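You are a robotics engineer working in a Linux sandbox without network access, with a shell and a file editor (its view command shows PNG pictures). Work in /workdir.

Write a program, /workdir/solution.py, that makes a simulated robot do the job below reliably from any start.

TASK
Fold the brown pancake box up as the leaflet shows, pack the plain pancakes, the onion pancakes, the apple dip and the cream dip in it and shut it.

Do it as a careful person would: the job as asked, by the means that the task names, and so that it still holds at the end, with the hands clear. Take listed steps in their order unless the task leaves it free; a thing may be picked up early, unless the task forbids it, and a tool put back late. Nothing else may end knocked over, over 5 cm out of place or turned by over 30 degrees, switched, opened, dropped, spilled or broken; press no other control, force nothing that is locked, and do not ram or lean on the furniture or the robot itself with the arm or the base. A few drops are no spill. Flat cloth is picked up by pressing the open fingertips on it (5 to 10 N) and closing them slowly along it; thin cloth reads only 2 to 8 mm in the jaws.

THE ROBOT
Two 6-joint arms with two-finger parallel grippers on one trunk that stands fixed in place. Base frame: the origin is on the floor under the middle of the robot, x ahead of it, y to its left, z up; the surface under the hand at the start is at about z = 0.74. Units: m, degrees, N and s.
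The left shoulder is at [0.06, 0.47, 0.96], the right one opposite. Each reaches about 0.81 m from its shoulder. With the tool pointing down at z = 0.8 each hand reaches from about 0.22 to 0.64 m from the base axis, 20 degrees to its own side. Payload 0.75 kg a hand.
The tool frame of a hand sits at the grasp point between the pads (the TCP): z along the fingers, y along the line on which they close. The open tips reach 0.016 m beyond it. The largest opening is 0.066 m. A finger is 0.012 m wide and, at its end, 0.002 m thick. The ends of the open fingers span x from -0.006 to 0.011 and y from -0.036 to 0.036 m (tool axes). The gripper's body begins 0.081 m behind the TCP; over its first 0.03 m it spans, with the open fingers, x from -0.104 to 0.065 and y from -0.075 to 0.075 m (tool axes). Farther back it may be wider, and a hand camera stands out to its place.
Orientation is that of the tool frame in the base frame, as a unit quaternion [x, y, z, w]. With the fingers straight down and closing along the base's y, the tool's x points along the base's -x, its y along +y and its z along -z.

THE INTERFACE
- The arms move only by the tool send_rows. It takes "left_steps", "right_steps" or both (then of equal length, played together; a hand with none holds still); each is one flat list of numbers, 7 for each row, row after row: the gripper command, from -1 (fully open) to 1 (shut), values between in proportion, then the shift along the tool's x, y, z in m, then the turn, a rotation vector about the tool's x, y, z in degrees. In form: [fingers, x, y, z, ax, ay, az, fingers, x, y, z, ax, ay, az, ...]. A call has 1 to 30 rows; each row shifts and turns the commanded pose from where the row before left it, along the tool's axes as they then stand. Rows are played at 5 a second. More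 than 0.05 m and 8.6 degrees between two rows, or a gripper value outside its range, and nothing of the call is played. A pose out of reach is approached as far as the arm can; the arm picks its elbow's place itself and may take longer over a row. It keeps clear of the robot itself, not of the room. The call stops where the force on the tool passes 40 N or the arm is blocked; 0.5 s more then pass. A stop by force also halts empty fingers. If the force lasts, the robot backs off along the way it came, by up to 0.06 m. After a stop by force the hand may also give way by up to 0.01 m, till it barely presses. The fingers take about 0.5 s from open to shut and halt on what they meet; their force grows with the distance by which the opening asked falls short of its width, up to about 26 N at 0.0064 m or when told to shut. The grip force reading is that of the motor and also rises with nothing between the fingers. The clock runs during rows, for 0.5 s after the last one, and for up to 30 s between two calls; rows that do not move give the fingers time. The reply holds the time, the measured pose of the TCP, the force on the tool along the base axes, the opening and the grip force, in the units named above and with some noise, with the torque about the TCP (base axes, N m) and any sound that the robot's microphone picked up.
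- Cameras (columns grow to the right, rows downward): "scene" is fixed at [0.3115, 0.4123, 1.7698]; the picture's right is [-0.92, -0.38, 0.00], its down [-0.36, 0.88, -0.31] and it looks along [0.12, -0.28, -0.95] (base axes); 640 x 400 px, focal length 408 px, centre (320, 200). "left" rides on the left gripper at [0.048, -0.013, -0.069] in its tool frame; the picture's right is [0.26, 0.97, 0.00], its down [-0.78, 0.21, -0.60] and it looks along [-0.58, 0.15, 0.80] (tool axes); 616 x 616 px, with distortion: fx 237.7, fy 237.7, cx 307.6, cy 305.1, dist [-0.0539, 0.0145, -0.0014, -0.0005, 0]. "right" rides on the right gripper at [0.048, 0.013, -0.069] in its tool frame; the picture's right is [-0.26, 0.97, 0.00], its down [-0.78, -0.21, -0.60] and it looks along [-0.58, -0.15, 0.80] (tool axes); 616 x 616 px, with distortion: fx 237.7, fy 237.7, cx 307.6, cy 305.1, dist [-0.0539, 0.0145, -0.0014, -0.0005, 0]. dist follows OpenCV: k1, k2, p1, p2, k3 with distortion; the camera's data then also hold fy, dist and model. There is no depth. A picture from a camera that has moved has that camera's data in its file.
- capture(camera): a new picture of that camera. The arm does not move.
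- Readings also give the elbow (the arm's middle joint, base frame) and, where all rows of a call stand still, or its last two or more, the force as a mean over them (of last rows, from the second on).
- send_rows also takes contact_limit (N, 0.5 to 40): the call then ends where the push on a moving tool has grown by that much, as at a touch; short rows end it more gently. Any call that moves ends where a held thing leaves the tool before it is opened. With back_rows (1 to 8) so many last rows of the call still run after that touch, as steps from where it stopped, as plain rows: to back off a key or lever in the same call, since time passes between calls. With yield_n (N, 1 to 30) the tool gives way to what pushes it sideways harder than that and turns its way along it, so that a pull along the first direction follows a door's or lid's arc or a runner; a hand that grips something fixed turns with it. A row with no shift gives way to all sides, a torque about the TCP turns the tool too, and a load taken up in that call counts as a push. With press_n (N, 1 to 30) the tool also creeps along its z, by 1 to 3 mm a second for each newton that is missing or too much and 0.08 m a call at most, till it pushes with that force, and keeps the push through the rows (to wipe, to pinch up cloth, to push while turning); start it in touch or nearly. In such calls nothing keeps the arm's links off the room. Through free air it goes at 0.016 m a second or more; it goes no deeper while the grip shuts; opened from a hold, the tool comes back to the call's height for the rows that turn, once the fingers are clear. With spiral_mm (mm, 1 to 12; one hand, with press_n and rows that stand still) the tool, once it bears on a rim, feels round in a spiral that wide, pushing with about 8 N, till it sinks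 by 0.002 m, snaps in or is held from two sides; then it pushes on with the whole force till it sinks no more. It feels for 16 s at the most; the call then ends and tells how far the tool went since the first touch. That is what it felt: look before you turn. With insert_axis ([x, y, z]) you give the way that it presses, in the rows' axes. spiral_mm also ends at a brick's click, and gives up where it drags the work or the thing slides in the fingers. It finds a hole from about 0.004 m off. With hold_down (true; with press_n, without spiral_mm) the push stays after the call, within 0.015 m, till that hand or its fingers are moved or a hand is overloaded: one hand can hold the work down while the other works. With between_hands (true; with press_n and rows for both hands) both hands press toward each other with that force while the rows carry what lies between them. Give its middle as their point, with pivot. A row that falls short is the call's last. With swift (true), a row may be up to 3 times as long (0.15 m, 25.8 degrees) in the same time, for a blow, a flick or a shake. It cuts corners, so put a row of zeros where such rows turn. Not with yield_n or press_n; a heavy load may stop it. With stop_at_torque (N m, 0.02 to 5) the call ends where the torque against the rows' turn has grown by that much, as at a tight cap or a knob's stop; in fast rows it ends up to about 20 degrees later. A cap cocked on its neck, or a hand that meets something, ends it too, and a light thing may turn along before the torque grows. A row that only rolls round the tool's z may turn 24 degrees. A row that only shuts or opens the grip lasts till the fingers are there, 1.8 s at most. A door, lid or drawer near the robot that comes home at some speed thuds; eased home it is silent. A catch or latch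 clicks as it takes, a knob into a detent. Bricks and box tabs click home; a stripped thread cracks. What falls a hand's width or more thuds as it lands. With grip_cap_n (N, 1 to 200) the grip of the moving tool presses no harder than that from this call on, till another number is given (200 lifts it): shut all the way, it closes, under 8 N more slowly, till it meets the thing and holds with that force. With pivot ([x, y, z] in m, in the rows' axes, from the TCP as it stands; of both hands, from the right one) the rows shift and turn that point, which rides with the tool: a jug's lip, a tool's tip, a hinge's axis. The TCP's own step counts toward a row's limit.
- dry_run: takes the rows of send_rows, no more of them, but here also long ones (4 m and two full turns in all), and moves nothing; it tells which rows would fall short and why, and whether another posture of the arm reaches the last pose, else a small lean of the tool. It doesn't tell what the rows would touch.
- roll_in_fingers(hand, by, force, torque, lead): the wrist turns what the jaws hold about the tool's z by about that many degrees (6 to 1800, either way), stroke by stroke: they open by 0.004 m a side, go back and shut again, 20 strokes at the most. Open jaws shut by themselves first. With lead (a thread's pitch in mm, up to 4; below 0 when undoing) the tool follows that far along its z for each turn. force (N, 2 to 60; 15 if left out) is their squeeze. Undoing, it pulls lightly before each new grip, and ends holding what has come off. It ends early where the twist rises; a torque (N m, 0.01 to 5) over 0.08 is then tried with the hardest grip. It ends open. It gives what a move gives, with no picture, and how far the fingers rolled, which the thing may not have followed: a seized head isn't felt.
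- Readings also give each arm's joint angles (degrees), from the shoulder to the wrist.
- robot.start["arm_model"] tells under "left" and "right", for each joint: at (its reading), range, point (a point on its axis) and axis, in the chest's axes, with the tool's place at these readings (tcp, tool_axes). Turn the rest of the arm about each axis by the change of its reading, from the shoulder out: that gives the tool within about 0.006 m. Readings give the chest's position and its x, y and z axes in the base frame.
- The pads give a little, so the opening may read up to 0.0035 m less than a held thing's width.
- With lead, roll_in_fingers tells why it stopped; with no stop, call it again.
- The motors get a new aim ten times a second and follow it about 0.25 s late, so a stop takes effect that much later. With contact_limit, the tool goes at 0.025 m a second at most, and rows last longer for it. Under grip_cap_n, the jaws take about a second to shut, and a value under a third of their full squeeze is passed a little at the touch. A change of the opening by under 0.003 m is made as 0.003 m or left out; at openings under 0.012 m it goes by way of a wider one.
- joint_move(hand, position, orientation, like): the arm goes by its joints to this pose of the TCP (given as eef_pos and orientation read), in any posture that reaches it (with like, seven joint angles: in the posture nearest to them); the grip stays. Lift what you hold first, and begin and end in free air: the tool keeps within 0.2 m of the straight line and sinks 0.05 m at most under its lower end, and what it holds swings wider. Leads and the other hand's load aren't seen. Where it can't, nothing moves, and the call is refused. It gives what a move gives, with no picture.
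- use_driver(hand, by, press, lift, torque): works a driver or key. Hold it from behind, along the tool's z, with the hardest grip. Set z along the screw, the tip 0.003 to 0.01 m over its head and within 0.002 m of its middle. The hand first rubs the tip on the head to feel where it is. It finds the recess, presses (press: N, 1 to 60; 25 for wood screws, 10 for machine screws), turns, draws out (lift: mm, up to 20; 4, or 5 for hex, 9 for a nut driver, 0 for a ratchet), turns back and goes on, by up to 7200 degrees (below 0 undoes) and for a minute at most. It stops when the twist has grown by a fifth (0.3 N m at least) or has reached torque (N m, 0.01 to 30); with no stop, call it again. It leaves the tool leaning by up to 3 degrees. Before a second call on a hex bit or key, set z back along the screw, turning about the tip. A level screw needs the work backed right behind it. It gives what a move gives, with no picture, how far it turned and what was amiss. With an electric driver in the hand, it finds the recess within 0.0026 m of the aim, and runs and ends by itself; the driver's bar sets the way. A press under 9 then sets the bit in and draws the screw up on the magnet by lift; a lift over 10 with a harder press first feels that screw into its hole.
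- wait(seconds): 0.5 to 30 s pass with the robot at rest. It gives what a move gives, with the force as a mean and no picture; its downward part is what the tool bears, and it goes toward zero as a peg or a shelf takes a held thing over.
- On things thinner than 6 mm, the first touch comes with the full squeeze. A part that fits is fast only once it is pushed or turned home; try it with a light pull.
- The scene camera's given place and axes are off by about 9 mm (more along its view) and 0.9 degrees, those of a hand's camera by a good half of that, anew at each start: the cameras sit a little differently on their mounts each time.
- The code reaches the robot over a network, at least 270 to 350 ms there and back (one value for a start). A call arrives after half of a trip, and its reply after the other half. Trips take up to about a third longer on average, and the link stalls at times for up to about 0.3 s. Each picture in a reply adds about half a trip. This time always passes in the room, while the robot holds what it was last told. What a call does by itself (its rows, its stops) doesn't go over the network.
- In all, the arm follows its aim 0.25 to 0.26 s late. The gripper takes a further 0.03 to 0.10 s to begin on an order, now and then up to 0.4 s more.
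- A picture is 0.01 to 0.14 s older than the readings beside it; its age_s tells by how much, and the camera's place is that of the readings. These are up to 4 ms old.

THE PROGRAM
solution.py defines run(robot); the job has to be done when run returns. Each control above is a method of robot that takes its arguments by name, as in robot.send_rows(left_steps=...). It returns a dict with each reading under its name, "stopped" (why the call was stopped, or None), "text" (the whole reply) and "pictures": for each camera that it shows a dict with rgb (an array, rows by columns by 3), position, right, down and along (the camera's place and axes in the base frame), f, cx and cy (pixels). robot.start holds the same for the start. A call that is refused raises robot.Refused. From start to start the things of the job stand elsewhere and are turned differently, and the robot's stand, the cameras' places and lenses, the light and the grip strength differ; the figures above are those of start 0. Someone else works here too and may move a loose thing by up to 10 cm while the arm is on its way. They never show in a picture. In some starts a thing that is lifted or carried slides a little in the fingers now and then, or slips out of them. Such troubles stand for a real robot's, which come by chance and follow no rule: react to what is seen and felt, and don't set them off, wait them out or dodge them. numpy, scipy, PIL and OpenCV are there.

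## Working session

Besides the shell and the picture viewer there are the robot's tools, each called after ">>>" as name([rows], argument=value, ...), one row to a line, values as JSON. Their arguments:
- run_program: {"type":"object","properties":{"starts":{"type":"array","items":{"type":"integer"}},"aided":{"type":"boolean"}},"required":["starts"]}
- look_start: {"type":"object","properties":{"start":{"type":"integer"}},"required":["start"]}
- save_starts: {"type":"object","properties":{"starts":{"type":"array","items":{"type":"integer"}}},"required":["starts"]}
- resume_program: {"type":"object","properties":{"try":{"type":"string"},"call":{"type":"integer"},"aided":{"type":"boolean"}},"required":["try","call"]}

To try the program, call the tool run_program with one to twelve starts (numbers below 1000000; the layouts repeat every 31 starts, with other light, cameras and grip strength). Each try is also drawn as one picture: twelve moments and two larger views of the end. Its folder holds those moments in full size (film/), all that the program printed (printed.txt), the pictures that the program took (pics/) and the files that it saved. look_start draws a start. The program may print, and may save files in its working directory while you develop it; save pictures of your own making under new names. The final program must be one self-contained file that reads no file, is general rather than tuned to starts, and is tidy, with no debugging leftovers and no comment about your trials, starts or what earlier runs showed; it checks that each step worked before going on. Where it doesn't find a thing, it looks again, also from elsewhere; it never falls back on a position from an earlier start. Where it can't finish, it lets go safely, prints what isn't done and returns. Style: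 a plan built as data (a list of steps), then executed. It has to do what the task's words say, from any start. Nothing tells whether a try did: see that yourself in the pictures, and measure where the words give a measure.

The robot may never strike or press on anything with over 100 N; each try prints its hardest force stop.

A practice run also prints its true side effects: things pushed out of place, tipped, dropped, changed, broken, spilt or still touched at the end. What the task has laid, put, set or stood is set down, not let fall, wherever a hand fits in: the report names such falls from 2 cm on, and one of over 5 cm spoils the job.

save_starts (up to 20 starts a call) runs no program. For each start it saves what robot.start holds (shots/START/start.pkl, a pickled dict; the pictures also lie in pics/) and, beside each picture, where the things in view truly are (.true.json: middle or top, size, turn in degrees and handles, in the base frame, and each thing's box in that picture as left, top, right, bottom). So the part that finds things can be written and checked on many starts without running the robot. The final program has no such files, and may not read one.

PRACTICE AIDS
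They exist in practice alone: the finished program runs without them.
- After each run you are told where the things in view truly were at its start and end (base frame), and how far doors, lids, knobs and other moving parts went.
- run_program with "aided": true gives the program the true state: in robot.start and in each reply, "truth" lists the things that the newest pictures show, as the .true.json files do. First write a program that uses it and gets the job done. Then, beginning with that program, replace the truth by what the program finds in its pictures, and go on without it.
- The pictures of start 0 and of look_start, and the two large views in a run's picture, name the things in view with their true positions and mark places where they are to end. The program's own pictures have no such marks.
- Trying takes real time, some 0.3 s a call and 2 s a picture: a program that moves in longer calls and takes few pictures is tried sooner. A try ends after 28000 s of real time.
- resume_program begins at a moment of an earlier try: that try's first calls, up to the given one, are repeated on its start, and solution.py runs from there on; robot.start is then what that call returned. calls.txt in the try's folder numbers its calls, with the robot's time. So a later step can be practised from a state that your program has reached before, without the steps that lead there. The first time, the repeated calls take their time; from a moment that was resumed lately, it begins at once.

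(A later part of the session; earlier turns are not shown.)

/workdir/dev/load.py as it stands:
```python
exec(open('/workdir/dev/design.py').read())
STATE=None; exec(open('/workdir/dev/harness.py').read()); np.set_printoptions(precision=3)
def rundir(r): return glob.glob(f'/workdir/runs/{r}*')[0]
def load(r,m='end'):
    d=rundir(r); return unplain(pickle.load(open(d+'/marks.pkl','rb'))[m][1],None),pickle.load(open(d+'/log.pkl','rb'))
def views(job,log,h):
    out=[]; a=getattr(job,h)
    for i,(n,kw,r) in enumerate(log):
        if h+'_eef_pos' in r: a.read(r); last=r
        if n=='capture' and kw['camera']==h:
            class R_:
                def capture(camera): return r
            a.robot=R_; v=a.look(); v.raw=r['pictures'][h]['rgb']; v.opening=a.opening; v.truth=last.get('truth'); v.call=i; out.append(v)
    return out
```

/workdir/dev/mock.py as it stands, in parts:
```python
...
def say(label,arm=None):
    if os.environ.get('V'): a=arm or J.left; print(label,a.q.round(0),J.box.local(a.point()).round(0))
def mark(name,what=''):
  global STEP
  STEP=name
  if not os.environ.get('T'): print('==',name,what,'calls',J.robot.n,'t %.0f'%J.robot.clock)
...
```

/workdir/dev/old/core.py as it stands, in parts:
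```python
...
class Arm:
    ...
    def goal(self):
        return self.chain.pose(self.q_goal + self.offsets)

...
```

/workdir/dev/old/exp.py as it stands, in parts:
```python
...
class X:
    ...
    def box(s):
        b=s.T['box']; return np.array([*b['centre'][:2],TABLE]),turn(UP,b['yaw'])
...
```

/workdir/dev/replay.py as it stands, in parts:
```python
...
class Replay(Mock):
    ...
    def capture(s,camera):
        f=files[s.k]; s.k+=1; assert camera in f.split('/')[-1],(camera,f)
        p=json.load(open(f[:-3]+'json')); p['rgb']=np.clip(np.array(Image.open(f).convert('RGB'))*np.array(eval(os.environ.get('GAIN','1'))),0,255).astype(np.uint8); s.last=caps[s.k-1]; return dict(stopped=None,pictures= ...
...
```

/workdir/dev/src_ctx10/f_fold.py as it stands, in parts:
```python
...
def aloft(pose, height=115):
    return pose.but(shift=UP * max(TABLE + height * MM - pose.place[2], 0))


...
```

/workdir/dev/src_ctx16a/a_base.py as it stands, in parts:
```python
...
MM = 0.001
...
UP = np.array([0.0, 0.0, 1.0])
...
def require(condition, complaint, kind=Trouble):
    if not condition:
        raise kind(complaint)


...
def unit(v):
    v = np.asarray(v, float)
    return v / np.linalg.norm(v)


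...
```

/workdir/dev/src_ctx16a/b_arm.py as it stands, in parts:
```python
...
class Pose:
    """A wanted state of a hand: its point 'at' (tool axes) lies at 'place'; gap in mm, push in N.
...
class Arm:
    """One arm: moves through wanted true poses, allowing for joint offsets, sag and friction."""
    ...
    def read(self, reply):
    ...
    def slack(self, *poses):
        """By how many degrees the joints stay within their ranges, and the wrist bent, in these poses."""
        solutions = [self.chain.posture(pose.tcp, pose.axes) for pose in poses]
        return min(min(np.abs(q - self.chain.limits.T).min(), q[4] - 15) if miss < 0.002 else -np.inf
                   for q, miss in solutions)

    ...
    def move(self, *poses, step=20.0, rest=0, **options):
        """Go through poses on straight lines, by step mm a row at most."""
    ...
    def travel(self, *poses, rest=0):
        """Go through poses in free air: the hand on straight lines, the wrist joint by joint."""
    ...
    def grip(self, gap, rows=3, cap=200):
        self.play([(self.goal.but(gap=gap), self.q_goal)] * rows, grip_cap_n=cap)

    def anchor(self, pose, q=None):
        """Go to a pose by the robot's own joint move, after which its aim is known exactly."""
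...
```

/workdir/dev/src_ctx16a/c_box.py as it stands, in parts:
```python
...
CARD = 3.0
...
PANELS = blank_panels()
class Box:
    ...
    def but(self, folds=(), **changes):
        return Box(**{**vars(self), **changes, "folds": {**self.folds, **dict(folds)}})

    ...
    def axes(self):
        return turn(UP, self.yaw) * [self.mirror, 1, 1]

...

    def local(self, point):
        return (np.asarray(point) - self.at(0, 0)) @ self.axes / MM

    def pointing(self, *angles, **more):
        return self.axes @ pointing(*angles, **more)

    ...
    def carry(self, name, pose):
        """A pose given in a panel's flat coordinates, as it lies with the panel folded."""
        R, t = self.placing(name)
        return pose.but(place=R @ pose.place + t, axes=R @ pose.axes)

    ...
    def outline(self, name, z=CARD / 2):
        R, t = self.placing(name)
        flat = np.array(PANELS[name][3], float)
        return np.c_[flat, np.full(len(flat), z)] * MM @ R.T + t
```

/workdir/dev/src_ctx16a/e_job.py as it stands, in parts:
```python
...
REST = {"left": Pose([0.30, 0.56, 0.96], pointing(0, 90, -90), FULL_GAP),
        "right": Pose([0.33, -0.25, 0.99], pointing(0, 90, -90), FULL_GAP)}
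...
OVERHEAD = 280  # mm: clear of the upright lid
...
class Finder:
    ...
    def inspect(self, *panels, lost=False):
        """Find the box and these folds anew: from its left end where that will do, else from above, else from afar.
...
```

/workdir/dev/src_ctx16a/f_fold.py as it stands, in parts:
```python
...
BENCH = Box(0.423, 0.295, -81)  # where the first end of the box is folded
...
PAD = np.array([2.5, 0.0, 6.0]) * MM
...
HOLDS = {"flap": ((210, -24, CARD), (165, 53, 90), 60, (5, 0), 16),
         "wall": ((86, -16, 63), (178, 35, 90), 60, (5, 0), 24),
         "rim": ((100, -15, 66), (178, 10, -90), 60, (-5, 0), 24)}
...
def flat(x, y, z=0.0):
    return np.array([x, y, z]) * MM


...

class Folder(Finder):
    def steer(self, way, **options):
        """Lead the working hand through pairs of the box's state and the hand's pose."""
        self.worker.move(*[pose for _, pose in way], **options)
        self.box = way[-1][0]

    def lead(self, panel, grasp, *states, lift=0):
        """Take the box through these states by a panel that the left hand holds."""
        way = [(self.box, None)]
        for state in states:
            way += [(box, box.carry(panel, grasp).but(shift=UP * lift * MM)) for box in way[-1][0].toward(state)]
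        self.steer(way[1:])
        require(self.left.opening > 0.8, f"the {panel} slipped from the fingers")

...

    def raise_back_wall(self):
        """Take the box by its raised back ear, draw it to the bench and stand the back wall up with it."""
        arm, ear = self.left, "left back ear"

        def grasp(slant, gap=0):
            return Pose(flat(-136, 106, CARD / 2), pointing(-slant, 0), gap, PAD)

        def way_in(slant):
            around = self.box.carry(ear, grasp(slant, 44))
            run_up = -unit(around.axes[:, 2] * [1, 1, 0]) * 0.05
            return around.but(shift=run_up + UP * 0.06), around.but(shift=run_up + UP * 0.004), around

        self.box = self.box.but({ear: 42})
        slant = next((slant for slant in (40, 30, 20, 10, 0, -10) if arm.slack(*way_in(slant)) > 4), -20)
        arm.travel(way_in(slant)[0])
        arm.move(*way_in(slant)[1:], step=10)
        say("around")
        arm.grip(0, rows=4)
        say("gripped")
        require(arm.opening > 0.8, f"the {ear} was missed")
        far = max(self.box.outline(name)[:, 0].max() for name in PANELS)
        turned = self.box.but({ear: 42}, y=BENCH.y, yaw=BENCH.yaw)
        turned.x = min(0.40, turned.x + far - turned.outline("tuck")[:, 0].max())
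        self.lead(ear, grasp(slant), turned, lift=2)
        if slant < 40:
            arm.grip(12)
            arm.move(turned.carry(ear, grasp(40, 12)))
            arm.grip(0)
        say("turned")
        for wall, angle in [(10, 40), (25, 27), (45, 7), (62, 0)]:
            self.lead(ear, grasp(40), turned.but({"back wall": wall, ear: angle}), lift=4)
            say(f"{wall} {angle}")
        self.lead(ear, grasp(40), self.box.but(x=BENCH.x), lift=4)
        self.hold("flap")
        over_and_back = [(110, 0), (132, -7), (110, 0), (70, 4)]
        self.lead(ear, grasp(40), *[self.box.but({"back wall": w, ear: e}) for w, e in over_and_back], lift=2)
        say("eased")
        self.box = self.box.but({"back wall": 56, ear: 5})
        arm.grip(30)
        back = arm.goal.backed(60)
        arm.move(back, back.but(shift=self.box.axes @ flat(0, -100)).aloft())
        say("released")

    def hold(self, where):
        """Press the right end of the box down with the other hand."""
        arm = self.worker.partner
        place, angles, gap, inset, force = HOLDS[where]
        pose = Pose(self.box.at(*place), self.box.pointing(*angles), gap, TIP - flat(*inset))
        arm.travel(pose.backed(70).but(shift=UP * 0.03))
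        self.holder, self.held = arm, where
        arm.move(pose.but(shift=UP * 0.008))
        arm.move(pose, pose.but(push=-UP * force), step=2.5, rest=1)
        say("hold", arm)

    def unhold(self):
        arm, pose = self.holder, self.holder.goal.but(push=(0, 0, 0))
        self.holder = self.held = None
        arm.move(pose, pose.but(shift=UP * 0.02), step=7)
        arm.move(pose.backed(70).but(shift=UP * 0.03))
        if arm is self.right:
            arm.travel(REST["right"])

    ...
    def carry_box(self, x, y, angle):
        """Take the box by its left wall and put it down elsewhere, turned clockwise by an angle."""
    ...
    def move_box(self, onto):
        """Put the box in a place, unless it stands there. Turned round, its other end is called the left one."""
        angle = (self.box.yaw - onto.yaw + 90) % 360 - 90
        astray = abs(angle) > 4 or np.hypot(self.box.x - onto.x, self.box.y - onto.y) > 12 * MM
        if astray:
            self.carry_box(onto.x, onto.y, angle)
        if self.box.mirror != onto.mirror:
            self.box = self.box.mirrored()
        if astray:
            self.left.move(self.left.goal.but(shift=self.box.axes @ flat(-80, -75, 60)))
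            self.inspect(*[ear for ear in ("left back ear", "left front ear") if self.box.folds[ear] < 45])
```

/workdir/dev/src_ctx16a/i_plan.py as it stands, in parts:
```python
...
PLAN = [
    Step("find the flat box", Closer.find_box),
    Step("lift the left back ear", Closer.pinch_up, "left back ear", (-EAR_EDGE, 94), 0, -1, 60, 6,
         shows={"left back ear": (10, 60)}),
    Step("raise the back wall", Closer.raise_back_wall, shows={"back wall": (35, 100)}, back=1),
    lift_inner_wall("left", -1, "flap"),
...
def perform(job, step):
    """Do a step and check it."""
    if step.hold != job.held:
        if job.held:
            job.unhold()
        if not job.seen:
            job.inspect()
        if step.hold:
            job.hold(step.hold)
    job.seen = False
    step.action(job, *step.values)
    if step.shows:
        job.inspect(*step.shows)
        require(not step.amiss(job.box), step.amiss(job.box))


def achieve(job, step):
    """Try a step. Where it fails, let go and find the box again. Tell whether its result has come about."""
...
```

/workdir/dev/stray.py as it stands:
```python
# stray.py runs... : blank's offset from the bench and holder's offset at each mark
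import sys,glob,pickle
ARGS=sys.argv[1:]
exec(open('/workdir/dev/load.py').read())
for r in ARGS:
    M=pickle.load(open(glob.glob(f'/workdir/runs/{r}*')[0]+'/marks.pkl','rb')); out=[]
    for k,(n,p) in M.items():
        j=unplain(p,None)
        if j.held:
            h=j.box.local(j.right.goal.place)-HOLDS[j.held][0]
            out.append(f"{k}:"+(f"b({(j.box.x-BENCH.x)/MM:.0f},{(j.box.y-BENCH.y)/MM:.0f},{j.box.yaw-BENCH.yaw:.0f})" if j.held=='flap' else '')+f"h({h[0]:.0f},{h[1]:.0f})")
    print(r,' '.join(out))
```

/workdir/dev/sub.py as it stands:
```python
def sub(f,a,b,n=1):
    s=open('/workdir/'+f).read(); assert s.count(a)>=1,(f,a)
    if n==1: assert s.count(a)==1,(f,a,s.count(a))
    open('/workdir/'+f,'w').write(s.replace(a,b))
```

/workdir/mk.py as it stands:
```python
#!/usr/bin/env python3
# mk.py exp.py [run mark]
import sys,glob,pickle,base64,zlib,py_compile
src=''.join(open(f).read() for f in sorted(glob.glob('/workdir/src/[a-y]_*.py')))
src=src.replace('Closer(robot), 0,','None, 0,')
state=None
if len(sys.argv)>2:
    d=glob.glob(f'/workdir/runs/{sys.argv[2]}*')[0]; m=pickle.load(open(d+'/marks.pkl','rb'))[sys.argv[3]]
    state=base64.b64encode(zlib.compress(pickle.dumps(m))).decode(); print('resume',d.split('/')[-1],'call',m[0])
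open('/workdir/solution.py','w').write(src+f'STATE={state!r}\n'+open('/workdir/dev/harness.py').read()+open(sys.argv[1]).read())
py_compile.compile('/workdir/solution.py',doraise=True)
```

```bash
cd /workdir && python3 - <<'E'
exec(open('/workdir/dev/sub.py').read())
sub('src/c_box.py','''    def local(self, point):
''','''    def astray(self, other, mm, degrees):
        """Whether it stands further than this from another box's place, or is turned further from it."""
        return (np.hypot(self.x - other.x, self.y - other.y) > mm * MM
                or abs((self.yaw - other.yaw + 180) % 360 - 180) > degrees)

    def local(self, point):
''')
sub('src/f_fold.py','''class Folder(Finder):
''','''def by_faces(spot, slant, gap=0):
    """The fingers on both faces of a flap at the box's left end, in its flat coordinates."""
    return Pose(flat(*spot, CARD / 2), pointing(-slant, 0), gap, PAD)


def way_in(box, flap, spot, slant):
    """The poses that bring the open fingers round a raised flap."""
    around = box.carry(flap, by_faces(spot, slant, 44))
    run_up = -unit(around.axes[:, 2] * [1, 1, 0]) * 0.05
    return around.but(shift=run_up + UP * 0.06), around.but(shift=run_up + UP * 0.004), around


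class Folder(Finder):
''')
sub('src/f_fold.py','''    def raise_back_wall(self):
        """Take the box by its raised back ear, draw it to the bench and stand the back wall up with it."""
        arm, ear = self.left, "left back ear"

        def grasp(slant, gap=0):
            return Pose(flat(-136, 106, CARD / 2), pointing(-slant, 0), gap, PAD)

        def way_in(slant):
            around = self.box.carry(ear, grasp(slant, 44))
            run_up = -unit(around.axes[:, 2] * [1, 1, 0]) * 0.05
            return around.but(shift=run_up + UP * 0.06), around.but(shift=run_up + UP * 0.004), around

        self.box = self.box.but({ear: 42})
        slant = next((slant for slant in (40, 30, 20, 10, 0, -10) if arm.slack(*way_in(slant)) > 4), -20)
        arm.travel(way_in(slant)[0])
        arm.move(*way_in(slant)[1:], step=10)
        say("around")
        arm.grip(0, rows=4)
        say("gripped")
        require(arm.opening > 0.8, f"the {ear} was missed")
        far = max(self.box.outline(name)[:, 0].max() for name in PANELS)
        turned = self.box.but({ear: 42}, y=BENCH.y, yaw=BENCH.yaw)
        turned.x = min(0.40, turned.x + far - turned.outline("tuck")[:, 0].max())
        self.lead(ear, grasp(slant), turned, lift=2)
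        if slant < 40:
            arm.grip(12)
            arm.move(turned.carry(ear, grasp(40, 12)))
            arm.grip(0)
        say("turned")
        for wall, angle in [(10, 40), (25, 27), (45, 7), (62, 0)]:
            self.lead(ear, grasp(40), turned.but({"back wall": wall, ear: angle}), lift=4)
            say(f"{wall} {angle}")
        self.lead(ear, grasp(40), self.box.but(x=BENCH.x), lift=4)
        self.hold("flap")
        over_and_back = [(110, 0), (132, -7), (110, 0), (70, 4)]
        self.lead(ear, grasp(40), *[self.box.but({"back wall": w, ear: e}) for w, e in over_and_back], lift=2)
''','''    def take_flap(self, flap, spot, slants):
        """Grip a raised flap at the first of these slants that the arm manages with ease, else at the last."""
        arm, self.box = self.left, self.box.but({flap: 42})
        slant = next((slant for slant in slants if arm.slack(*way_in(self.box, flap, spot, slant)) > 4), slants[-1])
        above, *lower = way_in(self.box, flap, spot, slant)
        arm.travel(above)
        arm.move(*lower, step=10)
        say("around")
        arm.grip(0, rows=4)
        say("gripped")
        require(arm.opening > 0.8, f"the {flap} was missed")
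        return slant

    def raise_back_wall(self):
        """Take the box by its raised back ear, draw it to the bench and stand the back wall up with it."""
        arm, ear, spot = self.left, "left back ear", (-136, 106)
        slant, grasp = self.take_flap(ear, spot, range(40, -30, -10)), by_faces(spot, 40)
        far = max(self.box.outline(name)[:, 0].max() for name in PANELS)
        turned = self.box.but(y=BENCH.y, yaw=BENCH.yaw)
        turned.x = min(0.40, turned.x + far - turned.outline("tuck")[:, 0].max())
        self.lead(ear, by_faces(spot, slant), turned, lift=2)
        if slant < 40:
            arm.grip(12)
            arm.move(turned.carry(ear, grasp.but(gap=12)))
            arm.grip(0)
        say("turned")
        for wall, angle in [(10, 40), (25, 27), (45, 7), (62, 0)]:
            self.lead(ear, grasp, turned.but({"back wall": wall, ear: angle}), lift=4)
            say(f"{wall} {angle}")
        self.lead(ear, grasp, self.box.but(x=BENCH.x), lift=4)
        self.hold("flap")
        over_and_back = [(110, 0), (132, -7), (110, 0), (70, 4)]
        self.lead(ear, grasp, *[self.box.but({"back wall": w, ear: e}) for w, e in over_and_back], lift=2)
''')
sub('src/f_fold.py','''    def hold(self, where):
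''','''    def draw_to_bench(self):
        """Take the box by its raised inner wall and put it back where its first end is folded."""
        flap, spot, resting = "left inner", (-208, 0), self.box.folds["left inner"]
        slant = self.take_flap(flap, spot, (0, 10, -10, 20, -20, 30))
        self.lead(flap, by_faces(spot, slant), self.box.but(x=BENCH.x, y=BENCH.y, yaw=BENCH.yaw), lift=2)
        say("drawn")
        self.left.grip(44)
        self.left.move(*reversed(way_in(self.box, flap, spot, slant)), step=10)
        self.box = self.box.but({flap: resting})
        self.inspect(flap)

    def secure(self, where):
        """Have the box held in this way, or not at all. Where it has strayed, put it back and hold it anew."""
        handle = self.box.folds["left inner"] > 8 and self.box.folds["left outer"] < 15
        strayed = where == "flap" and handle and self.box.astray(BENCH, 25, 7)
        missed = self.held and np.linalg.norm(self.box.local(self.holder.goal.place) - HOLDS[self.held][0]) > 30
        if where != self.held or strayed or missed:
            if self.held:
                self.unhold()
            if not self.seen:
                self.inspect()
            if strayed:
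                self.draw_to_bench()
            if where:
                self.hold(where)

    def hold(self, where):
''')
sub('src/f_fold.py','''        angle = (self.box.yaw - onto.yaw + 90) % 360 - 90
        astray = abs(angle) > 4 or np.hypot(self.box.x - onto.x, self.box.y - onto.y) > 12 * MM
        if astray:
            self.carry_box(onto.x, onto.y, angle)
''','''        astray = self.box.astray(onto, 12, 4)
        if astray:
            self.carry_box(onto.x, onto.y, (self.box.yaw - onto.yaw + 90) % 360 - 90)
''')
sub('src/i_plan.py','''    if step.hold != job.held:
        if job.held:
            job.unhold()
        if not job.seen:
            job.inspect()
        if step.hold:
            job.hold(step.hold)
    job.seen = False
''','''    job.secure(step.hold)
    job.seen = False
''')
E
cat > ex/tol2.py <<'E'
def main(j):
    for i in range(4): perform(j,PLAN[i])
    j.unhold(); j.left.travel(REST['left'].aloft(OVERHEAD)); base=j.box
    for dx,dy,da in eval(os.environ['P']):
        j.box=base.but(x=base.x+dx*MM,y=base.y+dy*MM,yaw=base.yaw+da); j.held=j.holder=None; j.seen=False
        for h in HANDS: getattr(j,h).anchor(REST[h])
        res='ok'
        try: j.secure('flap')
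        except Trouble as e: res=f'{e}'
        print('P',dx,dy,da,res,round(j.box.yaw),flush=True)
E
(FAST=1 T=1 timeout 300 python3 dev/mock.py ex/part.py 9 | tail -1 &
T=1 LIM=4 P="[(-24,10,-12),(51,-3,-28),(0,0,15),(0,60,0),(0,100,10),(-70,0,0),(80,0,-10),(0,-80,0),(40,40,-35),(-40,-40,30)]" timeout 400 python3 dev/mock.py ex/tol2.py 9 2>&1 | cut -c1-220 | tail -50; wait)
```

```text
DONE [np.True_, np.True_, np.True_, np.True_]
start 9
  !  l perform:73/raise_back_wall:119  LIMIT 5 [-11.  64.  60.  35. 106. 153.]
  !  l perform:73/raise_back_wall:126  LIMIT 8 [-11.  61.  64.  34. 102. 150.]
  !  r raise_back_wall:129/hold:173  LIMIT 8 [ 50.  61.  57.  35.  36. 122.]
  !  r unhold:179  LIMIT 8 [ 50.  61.  57.  35.  36. 122.]
  !  r secure:163/hold:173  LIMIT 8 [ 50.  61.  57.  35.  36. 122.]
P -24 10 -12 ok -81
  !  r secure:163/hold:173  LIMIT 8 [ 50.  61.  57.  35.  36. 122.]
P 51 -3 -28 ok -81
  !  l draw_to_bench:142/take_flap:105 guard:-2(d405@5/12)
  !  r secure:163/hold:173  LIMIT 8 [ 50.  61.  57.  35.  36. 122.]
P 0 0 15 ok -81
  !  r secure:163/hold:173  LIMIT 8 [ 50.  61.  57.  35.  36. 122.]
P 0 60 0 ok -81
  !  r secure:163/hold:173  LIMIT 8 [ 50.  61.  57.  35.  36. 122.]
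P 0 100 10 ok -81
  !  r secure:163/hold:173  LIMIT 8 [ 50.  61.  57.  35.  36. 122.]
P -70 0 0 ok -81
  !  r secure:163/hold:173  LIMIT 8 [ 50.  61.  57.  35.  36. 122.]
P 80 0 -10 ok -81
  !  r secure:163/hold:173  LIMIT 8 [ 50.  61.  57.  35.  36. 122.]
P 0 -80 0 ok -81
  !  l draw_to_bench:142/take_flap:105  LIMIT 7 [-27.  61.  60.  44.  89. 123.]
  !  r secure:163/hold:173  LIMIT 8 [ 50.  61.  57.  35.  36. 122.]
P 40 40 -35 ok -81
  !  l draw_to_bench:142/take_flap:104 shoulder:-45(wrist@31/32) guard:-23(rail@31/32) LIMIT 7 [-54.   1. 169.  68.  51. 102.]
  !  l draw_to_bench:142/take_flap:105 guard:-57(rail@5/12) shoulder:-48(wrist@8/12) LIMIT 7 [-54.   6. 169.  71.  49.  96.]
  !  l draw_to_bench:142/take_flap:107 guard:-33(d405@0/4) shoulder:-46(wrist@0/4)
  !  l secure:161/draw_to_bench:143 left inner:4(finger@0/11) guard:-32(d405@0/11) shoulder:-32(wrist@0/11)
  !  r secure:163/hold:173  LIMIT 8 [ 50.  61.  57.  35.  36. 122.]
P -40 -40 30 ok -81
```

```bash
cd /workdir && cat > ex/h2.py <<'E'
HIDE+=['rim','wall top']
def main(j):
    global say
    for a in (j.left,j.right): a.read(j.robot.start); say('now',a)
    j.left.unsure=j.right.unsure=True
    old=say
    def say(label,arm=None):
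        if label in ('around','gripped','drawn'): j.robot.capture(camera='scene')
        if label!='press': old(label,arm)
    for i in STEPS:
        for k in range(3):
            mark(str(i)+"'"*k,PLAN[i].what)
            if achieve(j,PLAN[i]): break
STEPS=[4,5,6,7]
E
./mk.py ex/h2.py 106_start224 4
```

```text
resume 106_start224 call 83
```

>>> resume_program(try="106_start224", call=83, aided=true)

```text
start 224: the program ran to its end; ended at 454 s after 94 calls; force stops 0; side effects: cake box right inner is still touched; picture: runs/110_start224/film.png
truly, at the start (base frame, m): brown pancake box middle [0.345, 0.211, 0.741], turned -85.0 degrees; plain pancakes middle [0.447, -0.105, 0.757], turned -23.0 degrees; brown pancake box inside top [0.349, 0.211, 0.743], turned -85.0 degrees; onion pancakes middle [0.485, -0.225, 0.757], turned -23.0 degrees; apple dip middle [0.522, -0.137, 0.757], turned -23.0 degrees; cream dip middle [0.41, -0.194, 0.757], turned -23.0 degrees; small red tray middle [0.466, -0.165, 0.746], turned -23.0 degrees; brown pancake box right inner wall middle [0.363, 0.007, 0.741], turned to 0.0 degrees (shut 90.0, open 0.0); brown pancake box right outer wall middle [0.357, 0.076, 0.741], turned to 0.0 degrees (shut 90.0, open 0.0); brown pancake box front wall middle [0.245, 0.202, 0.741], turned to 0.0 degrees (shut 90.0, open 0.0); brown pancake box right front ear middle [0.258, 0.071, 0.741], turned to -0.0 degrees (shut 90.0, open 0.0); brown pancake box right wall top middle [0.36, 0.041, 0.741], turned to 0.0 degrees (shut 90.0, open 0.0); brown pancake box back wall middle [0.446, 0.22, 0.741], turned to -0.0 degrees (shut 90.0, open 0.0); brown pancake box right back ear middle [0.456, 0.089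, 0.741], turned to 0.0 degrees (shut 90.0, open 0.0); brown pancake box left outer wall middle [0.333, 0.345, 0.741], turned to 0.0 degrees (shut 90.0, open 0.0); brown pancake box left front ear middle [0.235, 0.332, 0.741], turned to -0.0 degrees (shut 90.0, open 0.0)
truly, at the end (base frame, m): brown pancake box middle [0.436, 0.291, 0.742], turned -83.0 degrees; plain pancakes middle [0.447, -0.105, 0.757], turned -23.0 degrees; brown pancake box inside top [0.44, 0.292, 0.743], turned -83.0 degrees; onion pancakes middle [0.485, -0.225, 0.757], turned -23.0 degrees; apple dip middle [0.522, -0.137, 0.757], turned -23.0 degrees; cream dip middle [0.41, -0.194, 0.757], turned -23.0 degrees; brown pancake box right inner wall middle [0.461, 0.088, 0.741], turned to 0.2 degrees (shut 90.0, open 0.0); brown pancake box right wall top middle [0.457, 0.123, 0.741], turned to -0.2 degrees (shut 90.0, open 0.0); brown pancake box right outer wall middle [0.452, 0.157, 0.742], turned to -0.0 degrees (shut 90.0, open 0.0); brown pancake box right front ear middle [0.373, 0.153, 0.771], turned to -18.2 degrees (shut 90.0, open 0.0); brown pancake box left inner wall middle [0.411, 0.491, 0.755], turned to 23.9 degrees (shut 90.0, open 0.0); brown pancake box left lid wing middle [0.489, 0.414, 0.874], turned to 1.3 degrees (shut 90.0, open 0.0); brown pancake box left wall top middle [0.415, 0.46, 0.742], turned to 1.0 degrees (shut 90.0, open 0.0); brown pancake box right back ear middle [0.532, 0.173, 0.772], turned to -22.0 degrees (shut 90.0, open 0.0); brown pancake box left front ear middle [0.341, 0.41, 0.771], turned to -18.2 degrees (shut 90.0, open 0.0); brown pancake box left outer wall middle [0.419, 0.425, 0.742], turned to 0.0 degrees (shut 90.0, open 0.0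)
truly, parts that move: brown pancake box right inner wall turns from 90 (shut) to 0 (open) degrees: 0 at the start, 0 to 1.6 on the way, 0.2 at the end; brown pancake box right outer wall turns from 90 (shut) to 0 (open) degrees: 0 at the start, -3.3 to 0.9 on the way, -0 at the end; brown pancake box front wall turns from 90 (shut) to 0 (open) degrees: 0 at the start, 0 to 151.8 on the way, 88.5 at the end; brown pancake box right front ear turns from 90 (shut) to 0 (open) degrees: -0 at the start, -38.9 to 1.3 on the way, -18.2 at the end; brown pancake box right wall top turns from 90 (shut) to 0 (open) degrees: 0 at the start, -0.2 to 0.9 on the way, -0.2 at the end; brown pancake box back wall turns from 90 (shut) to 0 (open) degrees: -0 at the start, -0.2 to 153.2 on the way, 153.2 at the end; brown pancake box right back ear turns from 90 (shut) to 0 (open) degrees: 0 at the start, -22 to 0.6 on the way, -22 at the end; brown pancake box left outer wall turns from 90 (shut) to 0 (open) degrees: 0 at the start, -3.6 to 0.8 on the way, 0 at the end
0 lbe=16 liw=24
== 5 raise the front wall #117 t=288 d(4,7,-0) bw~52 fw~20 lbe=16 liw=24
#119 behind l(56,-138,15) e(1.0,-0.2,0.0) F(2,1,5) op43.7 | d(4,7,-0) bw=53 fw=21
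#121 bent l(59,-38,40) e(4.2,-4.9,0.9) F(-6,-8,7) op43.9 | d(6,22,-3) bw=52 fw=114
#123 eased l(56,-85,60) e(0.8,0.1,-1.1) F(7,8,-6) op43.7 | d(6,22,-3) bw=52 fw=63
  fit [14.4 -0.2 -3.4] 158 agree 0.96 front wall 60 back wall 55
#129 looked l(-198,-48,119) e(1.4,-2.1,-1.3) F(2,-5,3) op65.8 | d(4,8,0) bw~52 fw~58 lbe=16 liw=24
== 6 crease the front wall #129 t=328 d(4,8,0) bw~52 fw~58 lbe=16 liw=24
#131 behind l(55,-117,49) e(0.4,0.4,0.9) F(1,0,5) op43.7 | d(4,8,0) bw=52 fw=59
#133 over l(56,-32,35) e(1.4,-4.0,-0.0) F(-7,-11,7) op44.2 | d(4,8,0) bw=52 fw=135
#140 bent l(56,-25,23) e(0.8,-2.8,-4.1) F(-2,-9,24) op43.7 | d(4,8,0) bw=52 fw=152 lfe=-39 rfe=-39
#142 eased l(56,-84,61) e(1.3,1.0,-0.0) F(7,8,-6) op43.7 | d(4,8,0) bw=52 fw=89 lfe=-18 rfe=-18
  fit [ 0.4 -0.1 -0. ] 178 agree 0.96 front wall 90 left front ear -18 back wall 55
#148 looked l(-201,-19,120) e(-0.9,1.5,0.4) F(2,-4,3) op65.8 | d(3,7,0) bw~52 fw~89 lbe=16 lfe=-18 liw=24 rfe=-18
== 7 crease the back wall #148 t=376 d(3,7,0) bw~52 fw~89 lbe=16 lfe=-18 liw=24 rfe=-18
#150 behind l(-134,178,96) e(0.9,0.2,0.6) F(-1,1,4) op0.0 | d(3,7,0) fw~89 bw=52 lbe=16 rfe=-18
#152 over l(-80,35,43) e(-1.6,5.6,5.2) F(-1,5,6) op0.0 | d(3,7,0) fw~89 bw=135 rfe=-18
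#156 bent l(-79,25,30) e(-1.3,-0.1,-3.6) F(0,11,19) op0.0 | d(3,7,0) fw~89 bw=151 lbe=-35 rfe=-18
#158 eased l(-134,114,138) e(0.6,-0.2,0.4) F(3,-13,3) op0.0 | d(2,3,1) bw~85 fw~89 lbe=-11 liw=24 rbe=-16 rfe=-18
  fit [-3.9  1.   1.4] 219 agree 0.97 back wall 87 left back ear -12 front wall 90
#163 looked l(-199,-11,120) e(-0.2,0.1,0.2) F(3,-7,1) op65.8 | d(3,6,-0) bw~85 fw~89 lfe=-18 liw=24 rbe=-16 rfe=-18
#165 behind l(-134,128,131) e(1.3,0.1,-1.1) F(-4,16,-6) op0.0 | d(3,6,-0) bw~85 fw~89 lbe=-11 liw=24 rbe=-16 rfe=-18
#166 over l(-78,33,41) e(-0.4,3.3,2.4) F(-1,2,6) op0.0 | d(3,6,-0) fw~89 bw=138 lbe=-11 rfe=-18
#170 bent l(-78,24,28) e(-0.3,-1.5,-6.1) F(1,11,14) op0.0 | d(3,6,-0) fw~89 bw=153 lbe=-45 rfe=-18
#172 eased l(-134,114,138) e(0.7,0.1,-0.0) F(2,-12,3) op0.0 | d(3,3,1) bw~90 fw~88 lbe=-22 rbe=-22 rfe=-18
  fit [-3.4  0.5  0.8] 227 agree 0.98 back wall 91 left back ear -22 front wall 90
#177 looked l(-199,-13,121) e(0.1,0.4,1.4) F(2,-3,2) op66.0 | d(4,7,-0) bw~90 fw~88 lfe=-18 liw=24 rbe=-22 rfe=-18
== end  #177 t=453 d(4,7,-0) bw~90 fw~88 lfe=-18 liw=24 rbe=-22 rfe=-18
```

```bash
cd /workdir && head -24 runs/110_start224/printed.txt | cut -c1-170
```

```text
#83 now l(-197,-21,120) e(0.5,-1.0,0.5) F(4,-7,2) op66.0 | d(4,7,-0) bw~54 fw~1 lbe=16 liw=24
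#83 now r(221,44,1) e(1.6,0.0,-2.2) F(1,0,20) op60.0 | d(4,7,-0) bw~54 fw~1 lbe=16 liw=24
== 4 lift the front wall #83 t=207 d(4,7,-0) bw~54 fw~1 lbe=16 liw=24
#91 around l(-199,-1,24) e(-0.1,-0.6,-0.6) F(-4,8,-8) op43.9 | d(4,7,-0) bw=54 lbe=16 liw=24
#93 gripped l(-198,-0,26) e(0.9,-0.2,0.8) F(-1,4,1) op1.9 | d(7,7,-0) bw=53 lbe=16 liw=36
#95 drawn l(-199,-1,26) e(-0.1,-0.6,-0.6) F(-2,7,-1) op1.9 | d(6,5,-1) bw=53 lbe=16 liw=36
  fit [-2.3 -2.2 -0.7] 194 agree 0.93 left inner 26 back wall 52
#101 looked l(-201,-21,120) e(0.2,-0.6,0.2) F(-0,1,3) op65.5 | d(4,8,-0) bw=53 lbe=16 liw=24
#104 hold r(210,-24,2) e(-0.3,-0.3,-1.0) F(5,-7,18) op60.0 | d(4,8,-0) bw~53 fw~1 lbe=16 liw=24
  fit [ 1.2 -0.4  0.4] 64 agree 1.00 back wall 51
#109 pinched l(55,-133,-1) e(-0.0,-1.8,-0.7) F(-0,-2,21) op65.3 | d(3,4,-1) bw=53
#110 raised l(54,-116,46) e(-0.5,-2.7,1.4) F(-7,-10,23) op59.8 | d(3,4,-1) bw=53 fw=47
#111 eased l(55,-130,25) e(-0.3,-3.7,0.7) F(2,1,11) op59.8 | d(3,4,-1) bw=53 fw=24
#113 off l(55,-120,101) e(-0.5,-0.2,-2.3) F(1,-0,-8) op65.8 | d(3,4,-1) bw=53 fw=21
  fit [-3.5 -0.3 -0.5] 183 agree 0.93 front wall 20 back wall 52
#117 looked l(-200,-19,121) e(-0.2,-0.6,0.6) F(1,-3,2) op65.8 | d(4,7,-0) bw~52 fw~20 lbe=16 liw=24
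== 5 raise the front wall #117 t=288 d(4,7,-0) bw~52 fw~20 lbe=16 liw=24
#119 behind l(56,-138,15) e(1.0,-0.2,0.0) F(2,1,5) op43.7 | d(4,7,-0) bw=53 fw=21
#121 bent l(59,-38,40) e(4.2,-4.9,0.9) F(-6,-8,7) op43.9 | d(6,22,-3) bw=52 fw=114
#123 eased l(56,-85,60) e(0.8,0.1,-1.1) F(7,8,-6) op43.7 | d(6,22,-3) bw=52 fw=63
  fit [14.4 -0.2 -3.4] 158 agree 0.96 front wall 60 back wall 55
#129 looked l(-198,-48,119) e(1.4,-2.1,-1.3) F(2,-5,3) op65.8 | d(4,8,0) bw~52 fw~58 lbe=16 liw=24
== 6 crease the front wall #129 t=328 d(4,8,0) bw~52 fw~58 lbe=16 liw=24
#131 behind l(55,-117,49) e(0.4,0.4,0.9) F(1,0,5) op43.7 | d(4,8,0) bw=52 fw=59
```

```bash
cd /workdir && sed -i 's/^STEPS=.*/STEPS=[5]/' ex/h2.py && ./mk.py ex/h2.py 106_start224 5
```

```text
resume 106_start224 call 128
```

>>> resume_program(try="106_start224", call=128, aided=true)

```text
start 224: the program ran to its end; ended at 405 s after 30 calls; force stops 0; side effects: cake box right inner is still touched; picture: runs/111_start224/film.png
truly, at the start (base frame, m): brown pancake box middle [0.345, 0.211, 0.741], turned -85.0 degrees; plain pancakes middle [0.447, -0.105, 0.757], turned -23.0 degrees; brown pancake box inside top [0.349, 0.211, 0.743], turned -85.0 degrees; onion pancakes middle [0.485, -0.225, 0.757], turned -23.0 degrees; apple dip middle [0.522, -0.137, 0.757], turned -23.0 degrees; cream dip middle [0.41, -0.194, 0.757], turned -23.0 degrees; small red tray middle [0.466, -0.165, 0.746], turned -23.0 degrees; brown pancake box right inner wall middle [0.363, 0.007, 0.741], turned to 0.0 degrees (shut 90.0, open 0.0); brown pancake box right outer wall middle [0.357, 0.076, 0.741], turned to 0.0 degrees (shut 90.0, open 0.0); brown pancake box front wall middle [0.245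, 0.202, 0.741], turned to 0.0 degrees (shut 90.0, open 0.0); brown pancake box right front ear middle [0.258, 0.071, 0.741], turned to -0.0 degrees (shut 90.0, open 0.0); brown pancake box right wall top middle [0.36, 0.041, 0.741], turned to 0.0 degrees (shut 90.0, open 0.0); brown pancake box back wall middle [0.446, 0.22, 0.741], turned to -0.0 degrees (shut 90.0, open 0.0); brown pancake box right back ear middle [0.456, 0.089, 0.741], turned to 0.0 degrees (shut 90.0, open 0.0); brown pancake box left outer wall middle [0.333, 0.345, 0.741], turned to 0.0 degrees (shut 90.0, open 0.0); brown pancake box left front ear middle [0.235, 0.332, 0.741], turned to -0.0 degrees (shut 90.0, open 0.0)
truly, at the end (base frame, m): brown pancake box middle [0.429, 0.291, 0.742], turned -81.0 degrees; plain pancakes middle [0.447, -0.105, 0.757], turned -23.0 degrees; brown pancake box inside top [0.433, 0.292, 0.743], turned -81.0 degrees; onion pancakes middle [0.485, -0.225, 0.757], turned -23.0 degrees; apple dip middle [0.522, -0.137, 0.757], turned -23.0 degrees; cream dip middle [0.41, -0.194, 0.757], turned -23.0 degrees; brown pancake box right inner wall middle [0.461, 0.089, 0.741], turned to 0.3 degrees (shut 90.0, open 0.0); brown pancake box right wall top middle [0.455, 0.123, 0.742], turned to -0.0 degrees (shut 90.0, open 0.0); brown pancake box right outer wall middle [0.45, 0.158, 0.742], turned to -0.4 degrees (shut 90.0, open 0.0); brown pancake box right front ear middle [0.369, 0.149, 0.77], turned to 0.3 degrees (shut 90.0, open 0.0); brown pancake box left inner wall middle [0.399, 0.49, 0.755], turned to 24.2 degrees (shut 90.0, open 0.0); brown pancake box left wall top middle [0.404, 0.459, 0.742], turned to 1.2 degrees (shut 90.0, open 0.0); brown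 pancake box left front ear middle [0.329, 0.408, 0.769], turned to 0.4 degrees (shut 90.0, open 0.0); brown pancake box right back ear middle [0.537, 0.175, 0.765], turned to -1.3 degrees (shut 90.0, open 0.0); brown pancake box left outer wall middle [0.409, 0.424, 0.742], turned to 0.1 degrees (shut 90.0, open 0.0); brown pancake box left back ear middle [0.49, 0.432, 0.77], turned to 15.7 degrees (shut 90.0, open 0.0)
truly, parts that move: brown pancake box right inner wall turns from 90 (shut) to 0 (open) degrees: 0 at the start, 0 to 0.3 on the way, 0.3 at the end; brown pancake box right outer wall turns from 90 (shut) to 0 (open) degrees: 0 at the start, -0.4 to 1.8 on the way, -0.4 at the end; brown pancake box front wall turns from 90 (shut) to 0 (open) degrees: 0 at the start, 0 to 127.8 on the way, 66.2 at the end; brown pancake box right front ear turns from 90 (shut) to 0 (open) degrees: -0 at the start, -0 to 1.3 on the way, 0.3 at the end; brown pancake box right wall top turns from 90 (shut) to 0 (open) degrees: 0 at the start, -0.1 to 0.3 on the way, -0 at the end; brown pancake box back wall turns from 90 (shut) to 0 (open) degrees: -0 at the start, -0 to 54.1 on the way, 51.2 at the end; brown pancake box right back ear turns from 90 (shut) to 0 (open) degrees: 0 at the start, -1.4 to 0 on the way, -1.3 at the end; brown pancake box left outer wall turns from 90 (shut) to 0 (open) degrees: 0 at the start, 0 to 2 on the way, 0.1 at the end
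#128 now l(-202,-21,121) e(-1.1,-1.4,0.9) F(7,-10,2) op66.0 | d(4,7,0) bw=52 fw=35 lbe=16 liw=24
#128 now r(561,45,252) e(2.1,1.2,2.1) F(-5,3,-0) op66.0 | d(4,7,0) bw=52 fw=35 lbe=16 liw=24
== 5 raise the front wall #128 t=331 d(4,7,0) bw=52 fw=35 lbe=16 liw=24
#132 around l(-198,0,24) e(0.4,0.4,-1.2) F(-10,14,-8) op43.9 | d(4,7,0) bw=52 fw=35 lbe=16 liw=24
#134 gripped l(-198,0,26) e(1.2,0.0,-0.1) F(-5,7,0) op1.9 | d(7,6,0) bw=52 fw=35 lbe=16 liw=36
#136 drawn l(-199,-0,28) e(0.1,-0.0,0.2) F(-3,8,-7) op1.9 | d(5,5,0) bw=51 fw=35 lbe=16 liw=35 low=2
  fit [-1.7 -1.4 -0.1] 173 agree 0.93 left inner 26 front wall 35 back wall 51
#142 looked l(-201,-18,120) e(0.0,0.7,0.3) F(-0,0,3) op65.8 | d(4,7,0) bw=51 fw=35 lbe=16 liw=24
#146 hold r(209,-26,2) e(-1.1,-1.7,-0.8) F(4,-4,18) op60.0 | d(4,7,0) bw~51 fw~35 lbe=16 liw=24
#148 behind l(55,-133,26) e(-0.5,0.4,-0.3) F(1,-0,4) op43.7 | d(4,7,0) bw=51 fw=35
#150 bent l(57,-37,39) e(2.4,-4.2,-0.2) F(-6,-9,5) op44.2 | d(4,7,0) bw=51 fw=128
#152 eased l(56,-85,61) e(0.9,0.6,-0.7) F(9,8,-6) op43.7 | d(4,7,0) bw=51 fw=73
  fit [ 1.1 -0.3 -0.2] 158 agree 0.96 front wall 67 back wall 55
#158 looked l(-201,-21,121) e(-0.3,1.1,0.6) F(0,-1,3) op65.8 | d(3,6,0) bw~51 fw~66 lbe=16 liw=24
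== end  #158 t=404 d(3,6,0) bw~51 fw~66 lbe=16 liw=24
```

```bash
cd /workdir && cat > ex/h3.py <<'E'
HIDE+=['rim','wall top']
def main(j):
    global say
    for a in (j.left,j.right): a.read(j.robot.start); say('now',a)
    j.left.unsure=j.right.unsure=True
    old=say
    def say(label,arm=None):
        if label in ('pinched','raised'): j.robot.capture(camera='left')
        old(label,arm)
    og=Arm.grip
    def grip(s,*a,**k):
        old('before grip'); og(s,*a,**k)
    Arm.grip=grip
    for k in range(2):
        mark('3'+"'"*k,PLAN[3].what)
        if achieve(j,PLAN[3]): break
E
./mk.py ex/h3.py 103_start143 3; sed -n 66,125p runs/103_start143/calls.txt | tr '\n' ';'; cat runs/103_start143/printed.txt
```

```text
resume 103_start143 call 70
66 164.3 s send_rows;67 166.5 s send_rows;68 166.8 s capture;69 168.8 s send_rows;70 169.2 s capture;71 174.2 s send_rows;72 174.5 s capture;73 176.7 s send_rows;74 180.1 s send_rows;75 186.7 s send_rows;76 190.4 s send_rows;77 192.0 s send_rows;78 193.6 s send_rows;79 196.1 s send_rows;80 197.9 s send_rows;81 200.6 s send_rows;82 201.8 s send_rows;83 204.1 s send_rows;84 205.7 s send_rows;85 209.8 s send_rows;86 210.8 s send_rows;87 212.0 s send_rows;88 214.9 s send_rows;89 215.2 s capture;90 217.6 s send_rows;91 217.9 s capture;92 220.7 s send_rows;93 228.0 s send_rows;94 228.3 s capture;95 230.3 s send_rows;96 230.7 s capture;97 236.7 s send_rows;98 238.5 s send_rows;99 241.2 s send_rows;100 245.2 s send_rows;101 245.5 s capture;102 247.6 s send_rows;103 251.1 s send_rows;104 257.7 s send_rows;105 261.8 s send_rows;106 263.5 s send_rows;107 265.1 s send_rows;108 267.5 s send_rows;109 269.4 s send_rows;110 272.0 s send_rows;111 273.2 s send_rows;112 275.5 s send_rows;113 277.3 s send_rows;114 281.3 s send_rows;115 282.3 s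 send_rows;116 283.5 s send_rows;117 286.4 s send_rows;118 286.7 s capture;119 287.9 s joint_move;120 290.2 s send_rows;121 290.5 s capture;122 293.3 s send_rows;123 300.5 s send_rows;124 300.8 s capture;125 302.8 s send_rows;Could not lift the left inner wall: the left inner slipped from the fingers.
Could not lift the left inner wall: the left inner slipped from the fingers.
The box is folded, packed and shut.
```

>>> resume_program(try="103_start143", call=70, aided=true)

```text
start 143: the program ran to its end; ended at 205 s after 16 calls; force stops 0; side effects: cake box right inner is still touched; picture: runs/112_start143/film.png
truly, at the start (base frame, m): brown pancake box middle [0.376, 0.162, 0.741], turned -65.0 degrees; plain pancakes middle [0.459, -0.109, 0.757], turned -67.0 degrees; brown pancake box inside top [0.38, 0.164, 0.743], turned -65.0 degrees; onion pancakes middle [0.404, -0.222, 0.757], turned -67.0 degrees; apple dip middle [0.492, -0.184, 0.757], turned -67.0 degrees; cream dip middle [0.371, -0.147, 0.757], turned -67.0 degrees; brown pancake box back wall middle [0.467, 0.205, 0.741], turned to -0.0 degrees (shut 90.0, open 0.0); brown pancake box front wall middle [0.285, 0.121, 0.741], turned to 0.0 degrees (shut 90.0, open 0.0); brown pancake box left outer wall middle [0.319, 0.285, 0.741], turned to 0.0 degrees (shut 90.0, open 0.0); brown pancake box left back ear middle [0.411, 0.323, 0.741], turned to 0.0 degrees (shut 90.0, open 0.0); brown pancake box right outer wall middle [0.432, 0.04, 0.741], turned to 0.0 degrees (shut 90.0, open 0.0); brown pancake box left wall top middle [0.305, 0.317, 0.741], turned to 0.0 degrees (shut 90.0, open 0.0); brown pancake box left front ear middle [0.231, 0.24, 0.741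], turned to -0.0 degrees (shut 90.0, open 0.0); brown pancake box right back ear middle [0.521, 0.085, 0.741], turned to 0.0 degrees (shut 90.0, open 0.0); brown pancake box right front ear middle [0.341, 0.002, 0.741], turned to -0.0 degrees (shut 90.0, open 0.0); brown pancake box right wall top middle [0.447, 0.008, 0.741], turned to 0.0 degrees (shut 90.0, open 0.0)
truly, at the end (base frame, m): brown pancake box middle [0.432, 0.302, 0.742], turned -81.0 degrees; plain pancakes middle [0.459, -0.109, 0.757], turned -67.0 degrees; brown pancake box inside top [0.436, 0.302, 0.743], turned -81.0 degrees; onion pancakes middle [0.404, -0.223, 0.757], turned -67.0 degrees; apple dip middle [0.492, -0.185, 0.757], turned -67.0 degrees; cream dip middle [0.371, -0.148, 0.757], turned -67.0 degrees; brown pancake box right inner wall middle [0.466, 0.1, 0.741], turned to 0.2 degrees (shut 90.0, open 0.0); brown pancake box right wall top middle [0.46, 0.134, 0.741], turned to 0.1 degrees (shut 90.0, open 0.0); brown pancake box right outer wall middle [0.454, 0.168, 0.742], turned to -0.5 degrees (shut 90.0, open 0.0); brown pancake box right front ear middle [0.356, 0.156, 0.743], turned to 0.7 degrees (shut 90.0, open 0.0); brown pancake box left inner wall middle [0.399, 0.501, 0.753], turned to 22.4 degrees (shut 90.0, open 0.0); brown pancake box left wall top middle [0.404, 0.469, 0.742], turned to -0.3 degrees (shut 90.0, open 0.0); brown pancake box right back ear middle [0.539, 0.187, 0.767], turned to 0.3 degrees (shut 90.0, open 0.0); brown pancake box left outer wall middle [0.41, 0.435, 0.742], turned to 0.1 degrees (shut 90.0, open 0.0); brown pancake box left back ear middle [0.493, 0.445, 0.768], turned to 6.2 degrees (shut 90.0, open 0.0); brown pancake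 box left front ear middle [0.313, 0.415, 0.742], turned to 0.3 degrees (shut 90.0, open 0.0)
truly, parts that move: brown pancake box back wall turns from 90 (shut) to 0 (open) degrees: -0 at the start, -0.1 to 57.7 on the way, 57.7 at the end; brown pancake box front wall turns from 90 (shut) to 0 (open) degrees: 0 at the start, 0 to 2.1 on the way, 1.3 at the end; brown pancake box left outer wall turns from 90 (shut) to 0 (open) degrees: 0 at the start, 0 to 0.4 on the way, 0.1 at the end; brown pancake box left back ear turns from 90 (shut) to 0 (open) degrees: 0 at the start, -0.6 to 51.8 on the way, 6.2 at the end; brown pancake box right outer wall turns from 90 (shut) to 0 (open) degrees: 0 at the start, -1.7 to 0.4 on the way, -0.5 at the end; brown pancake box left wall top turns from 90 (shut) to 0 (open) degrees: 0 at the start, -0.3 to 0.3 on the way, -0.3 at the end; brown pancake box left front ear turns from 90 (shut) to 0 (open) degrees: -0 at the start, -0 to 0.3 on the way, 0.3 at the end; brown pancake box right back ear turns from 90 (shut) to 0 (open) degrees: 0 at the start, 0 to 0.7 on the way, 0.3 at the end
#70 now l(-200,-17,119) e(1.3,1.1,-1.2) F(0,0,2) op65.9 | d(-7,14,1) bw~54 fw~1 lbe=6
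#70 now r(207,-19,2) e(-2.4,-1.4,-1.5) F(-5,4,17) op59.9 | d(-7,14,1) bw~54 fw~1 lbe=6
== 3 lift the left inner wall #70 t=169 d(-7,14,1) bw~54 fw~1 lbe=6
  fit [ 0.6 -0.3  0.1] 77 agree 0.98 back wall 55
#75 before grip l(-240,-33,0) e(-5.2,-1.3,0.3) F(-5,-3,26) op66.0 | d(-7,14,1) bw~54 fw~1 lbe=6
#77 pinched l(-243,-33,0) e(-5.3,-1.3,0.2) F(-4,-6,25) op65.8 | d(-10,14,1) bw~54 fw~1 lbe=6
#79 raised l(-217,-33,53) e(-3.1,-0.7,1.4) F(-4,-4,22) op61.2 | d(-10,14,1) bw~54 lbe=6 liw=52
#80 eased l(-235,-32,30) e(-3.8,-0.5,1.2) F(-1,5,10) op61.1 | d(-10,14,1) bw~54 fw~1 lbe=6 liw=27
#82 off l(-222,-31,107) e(1.0,1.5,-0.6) F(0,1,-7) op66.0 | d(-10,14,1) bw~54 fw~1 lbe=6 liw=22
  fit [-1.2  2.9 -0.1] 223 agree 1.00 left inner 23 back wall 54
#86 looked l(-196,-22,120) e(1.1,-2.1,0.4) F(0,-1,2) op66.0 | d(-7,15,1) bw~54 fw~1 lbe=6 liw=22
== end  #86 t=204 d(-7,15,1) bw~54 fw~1 lbe=6 liw=22
```

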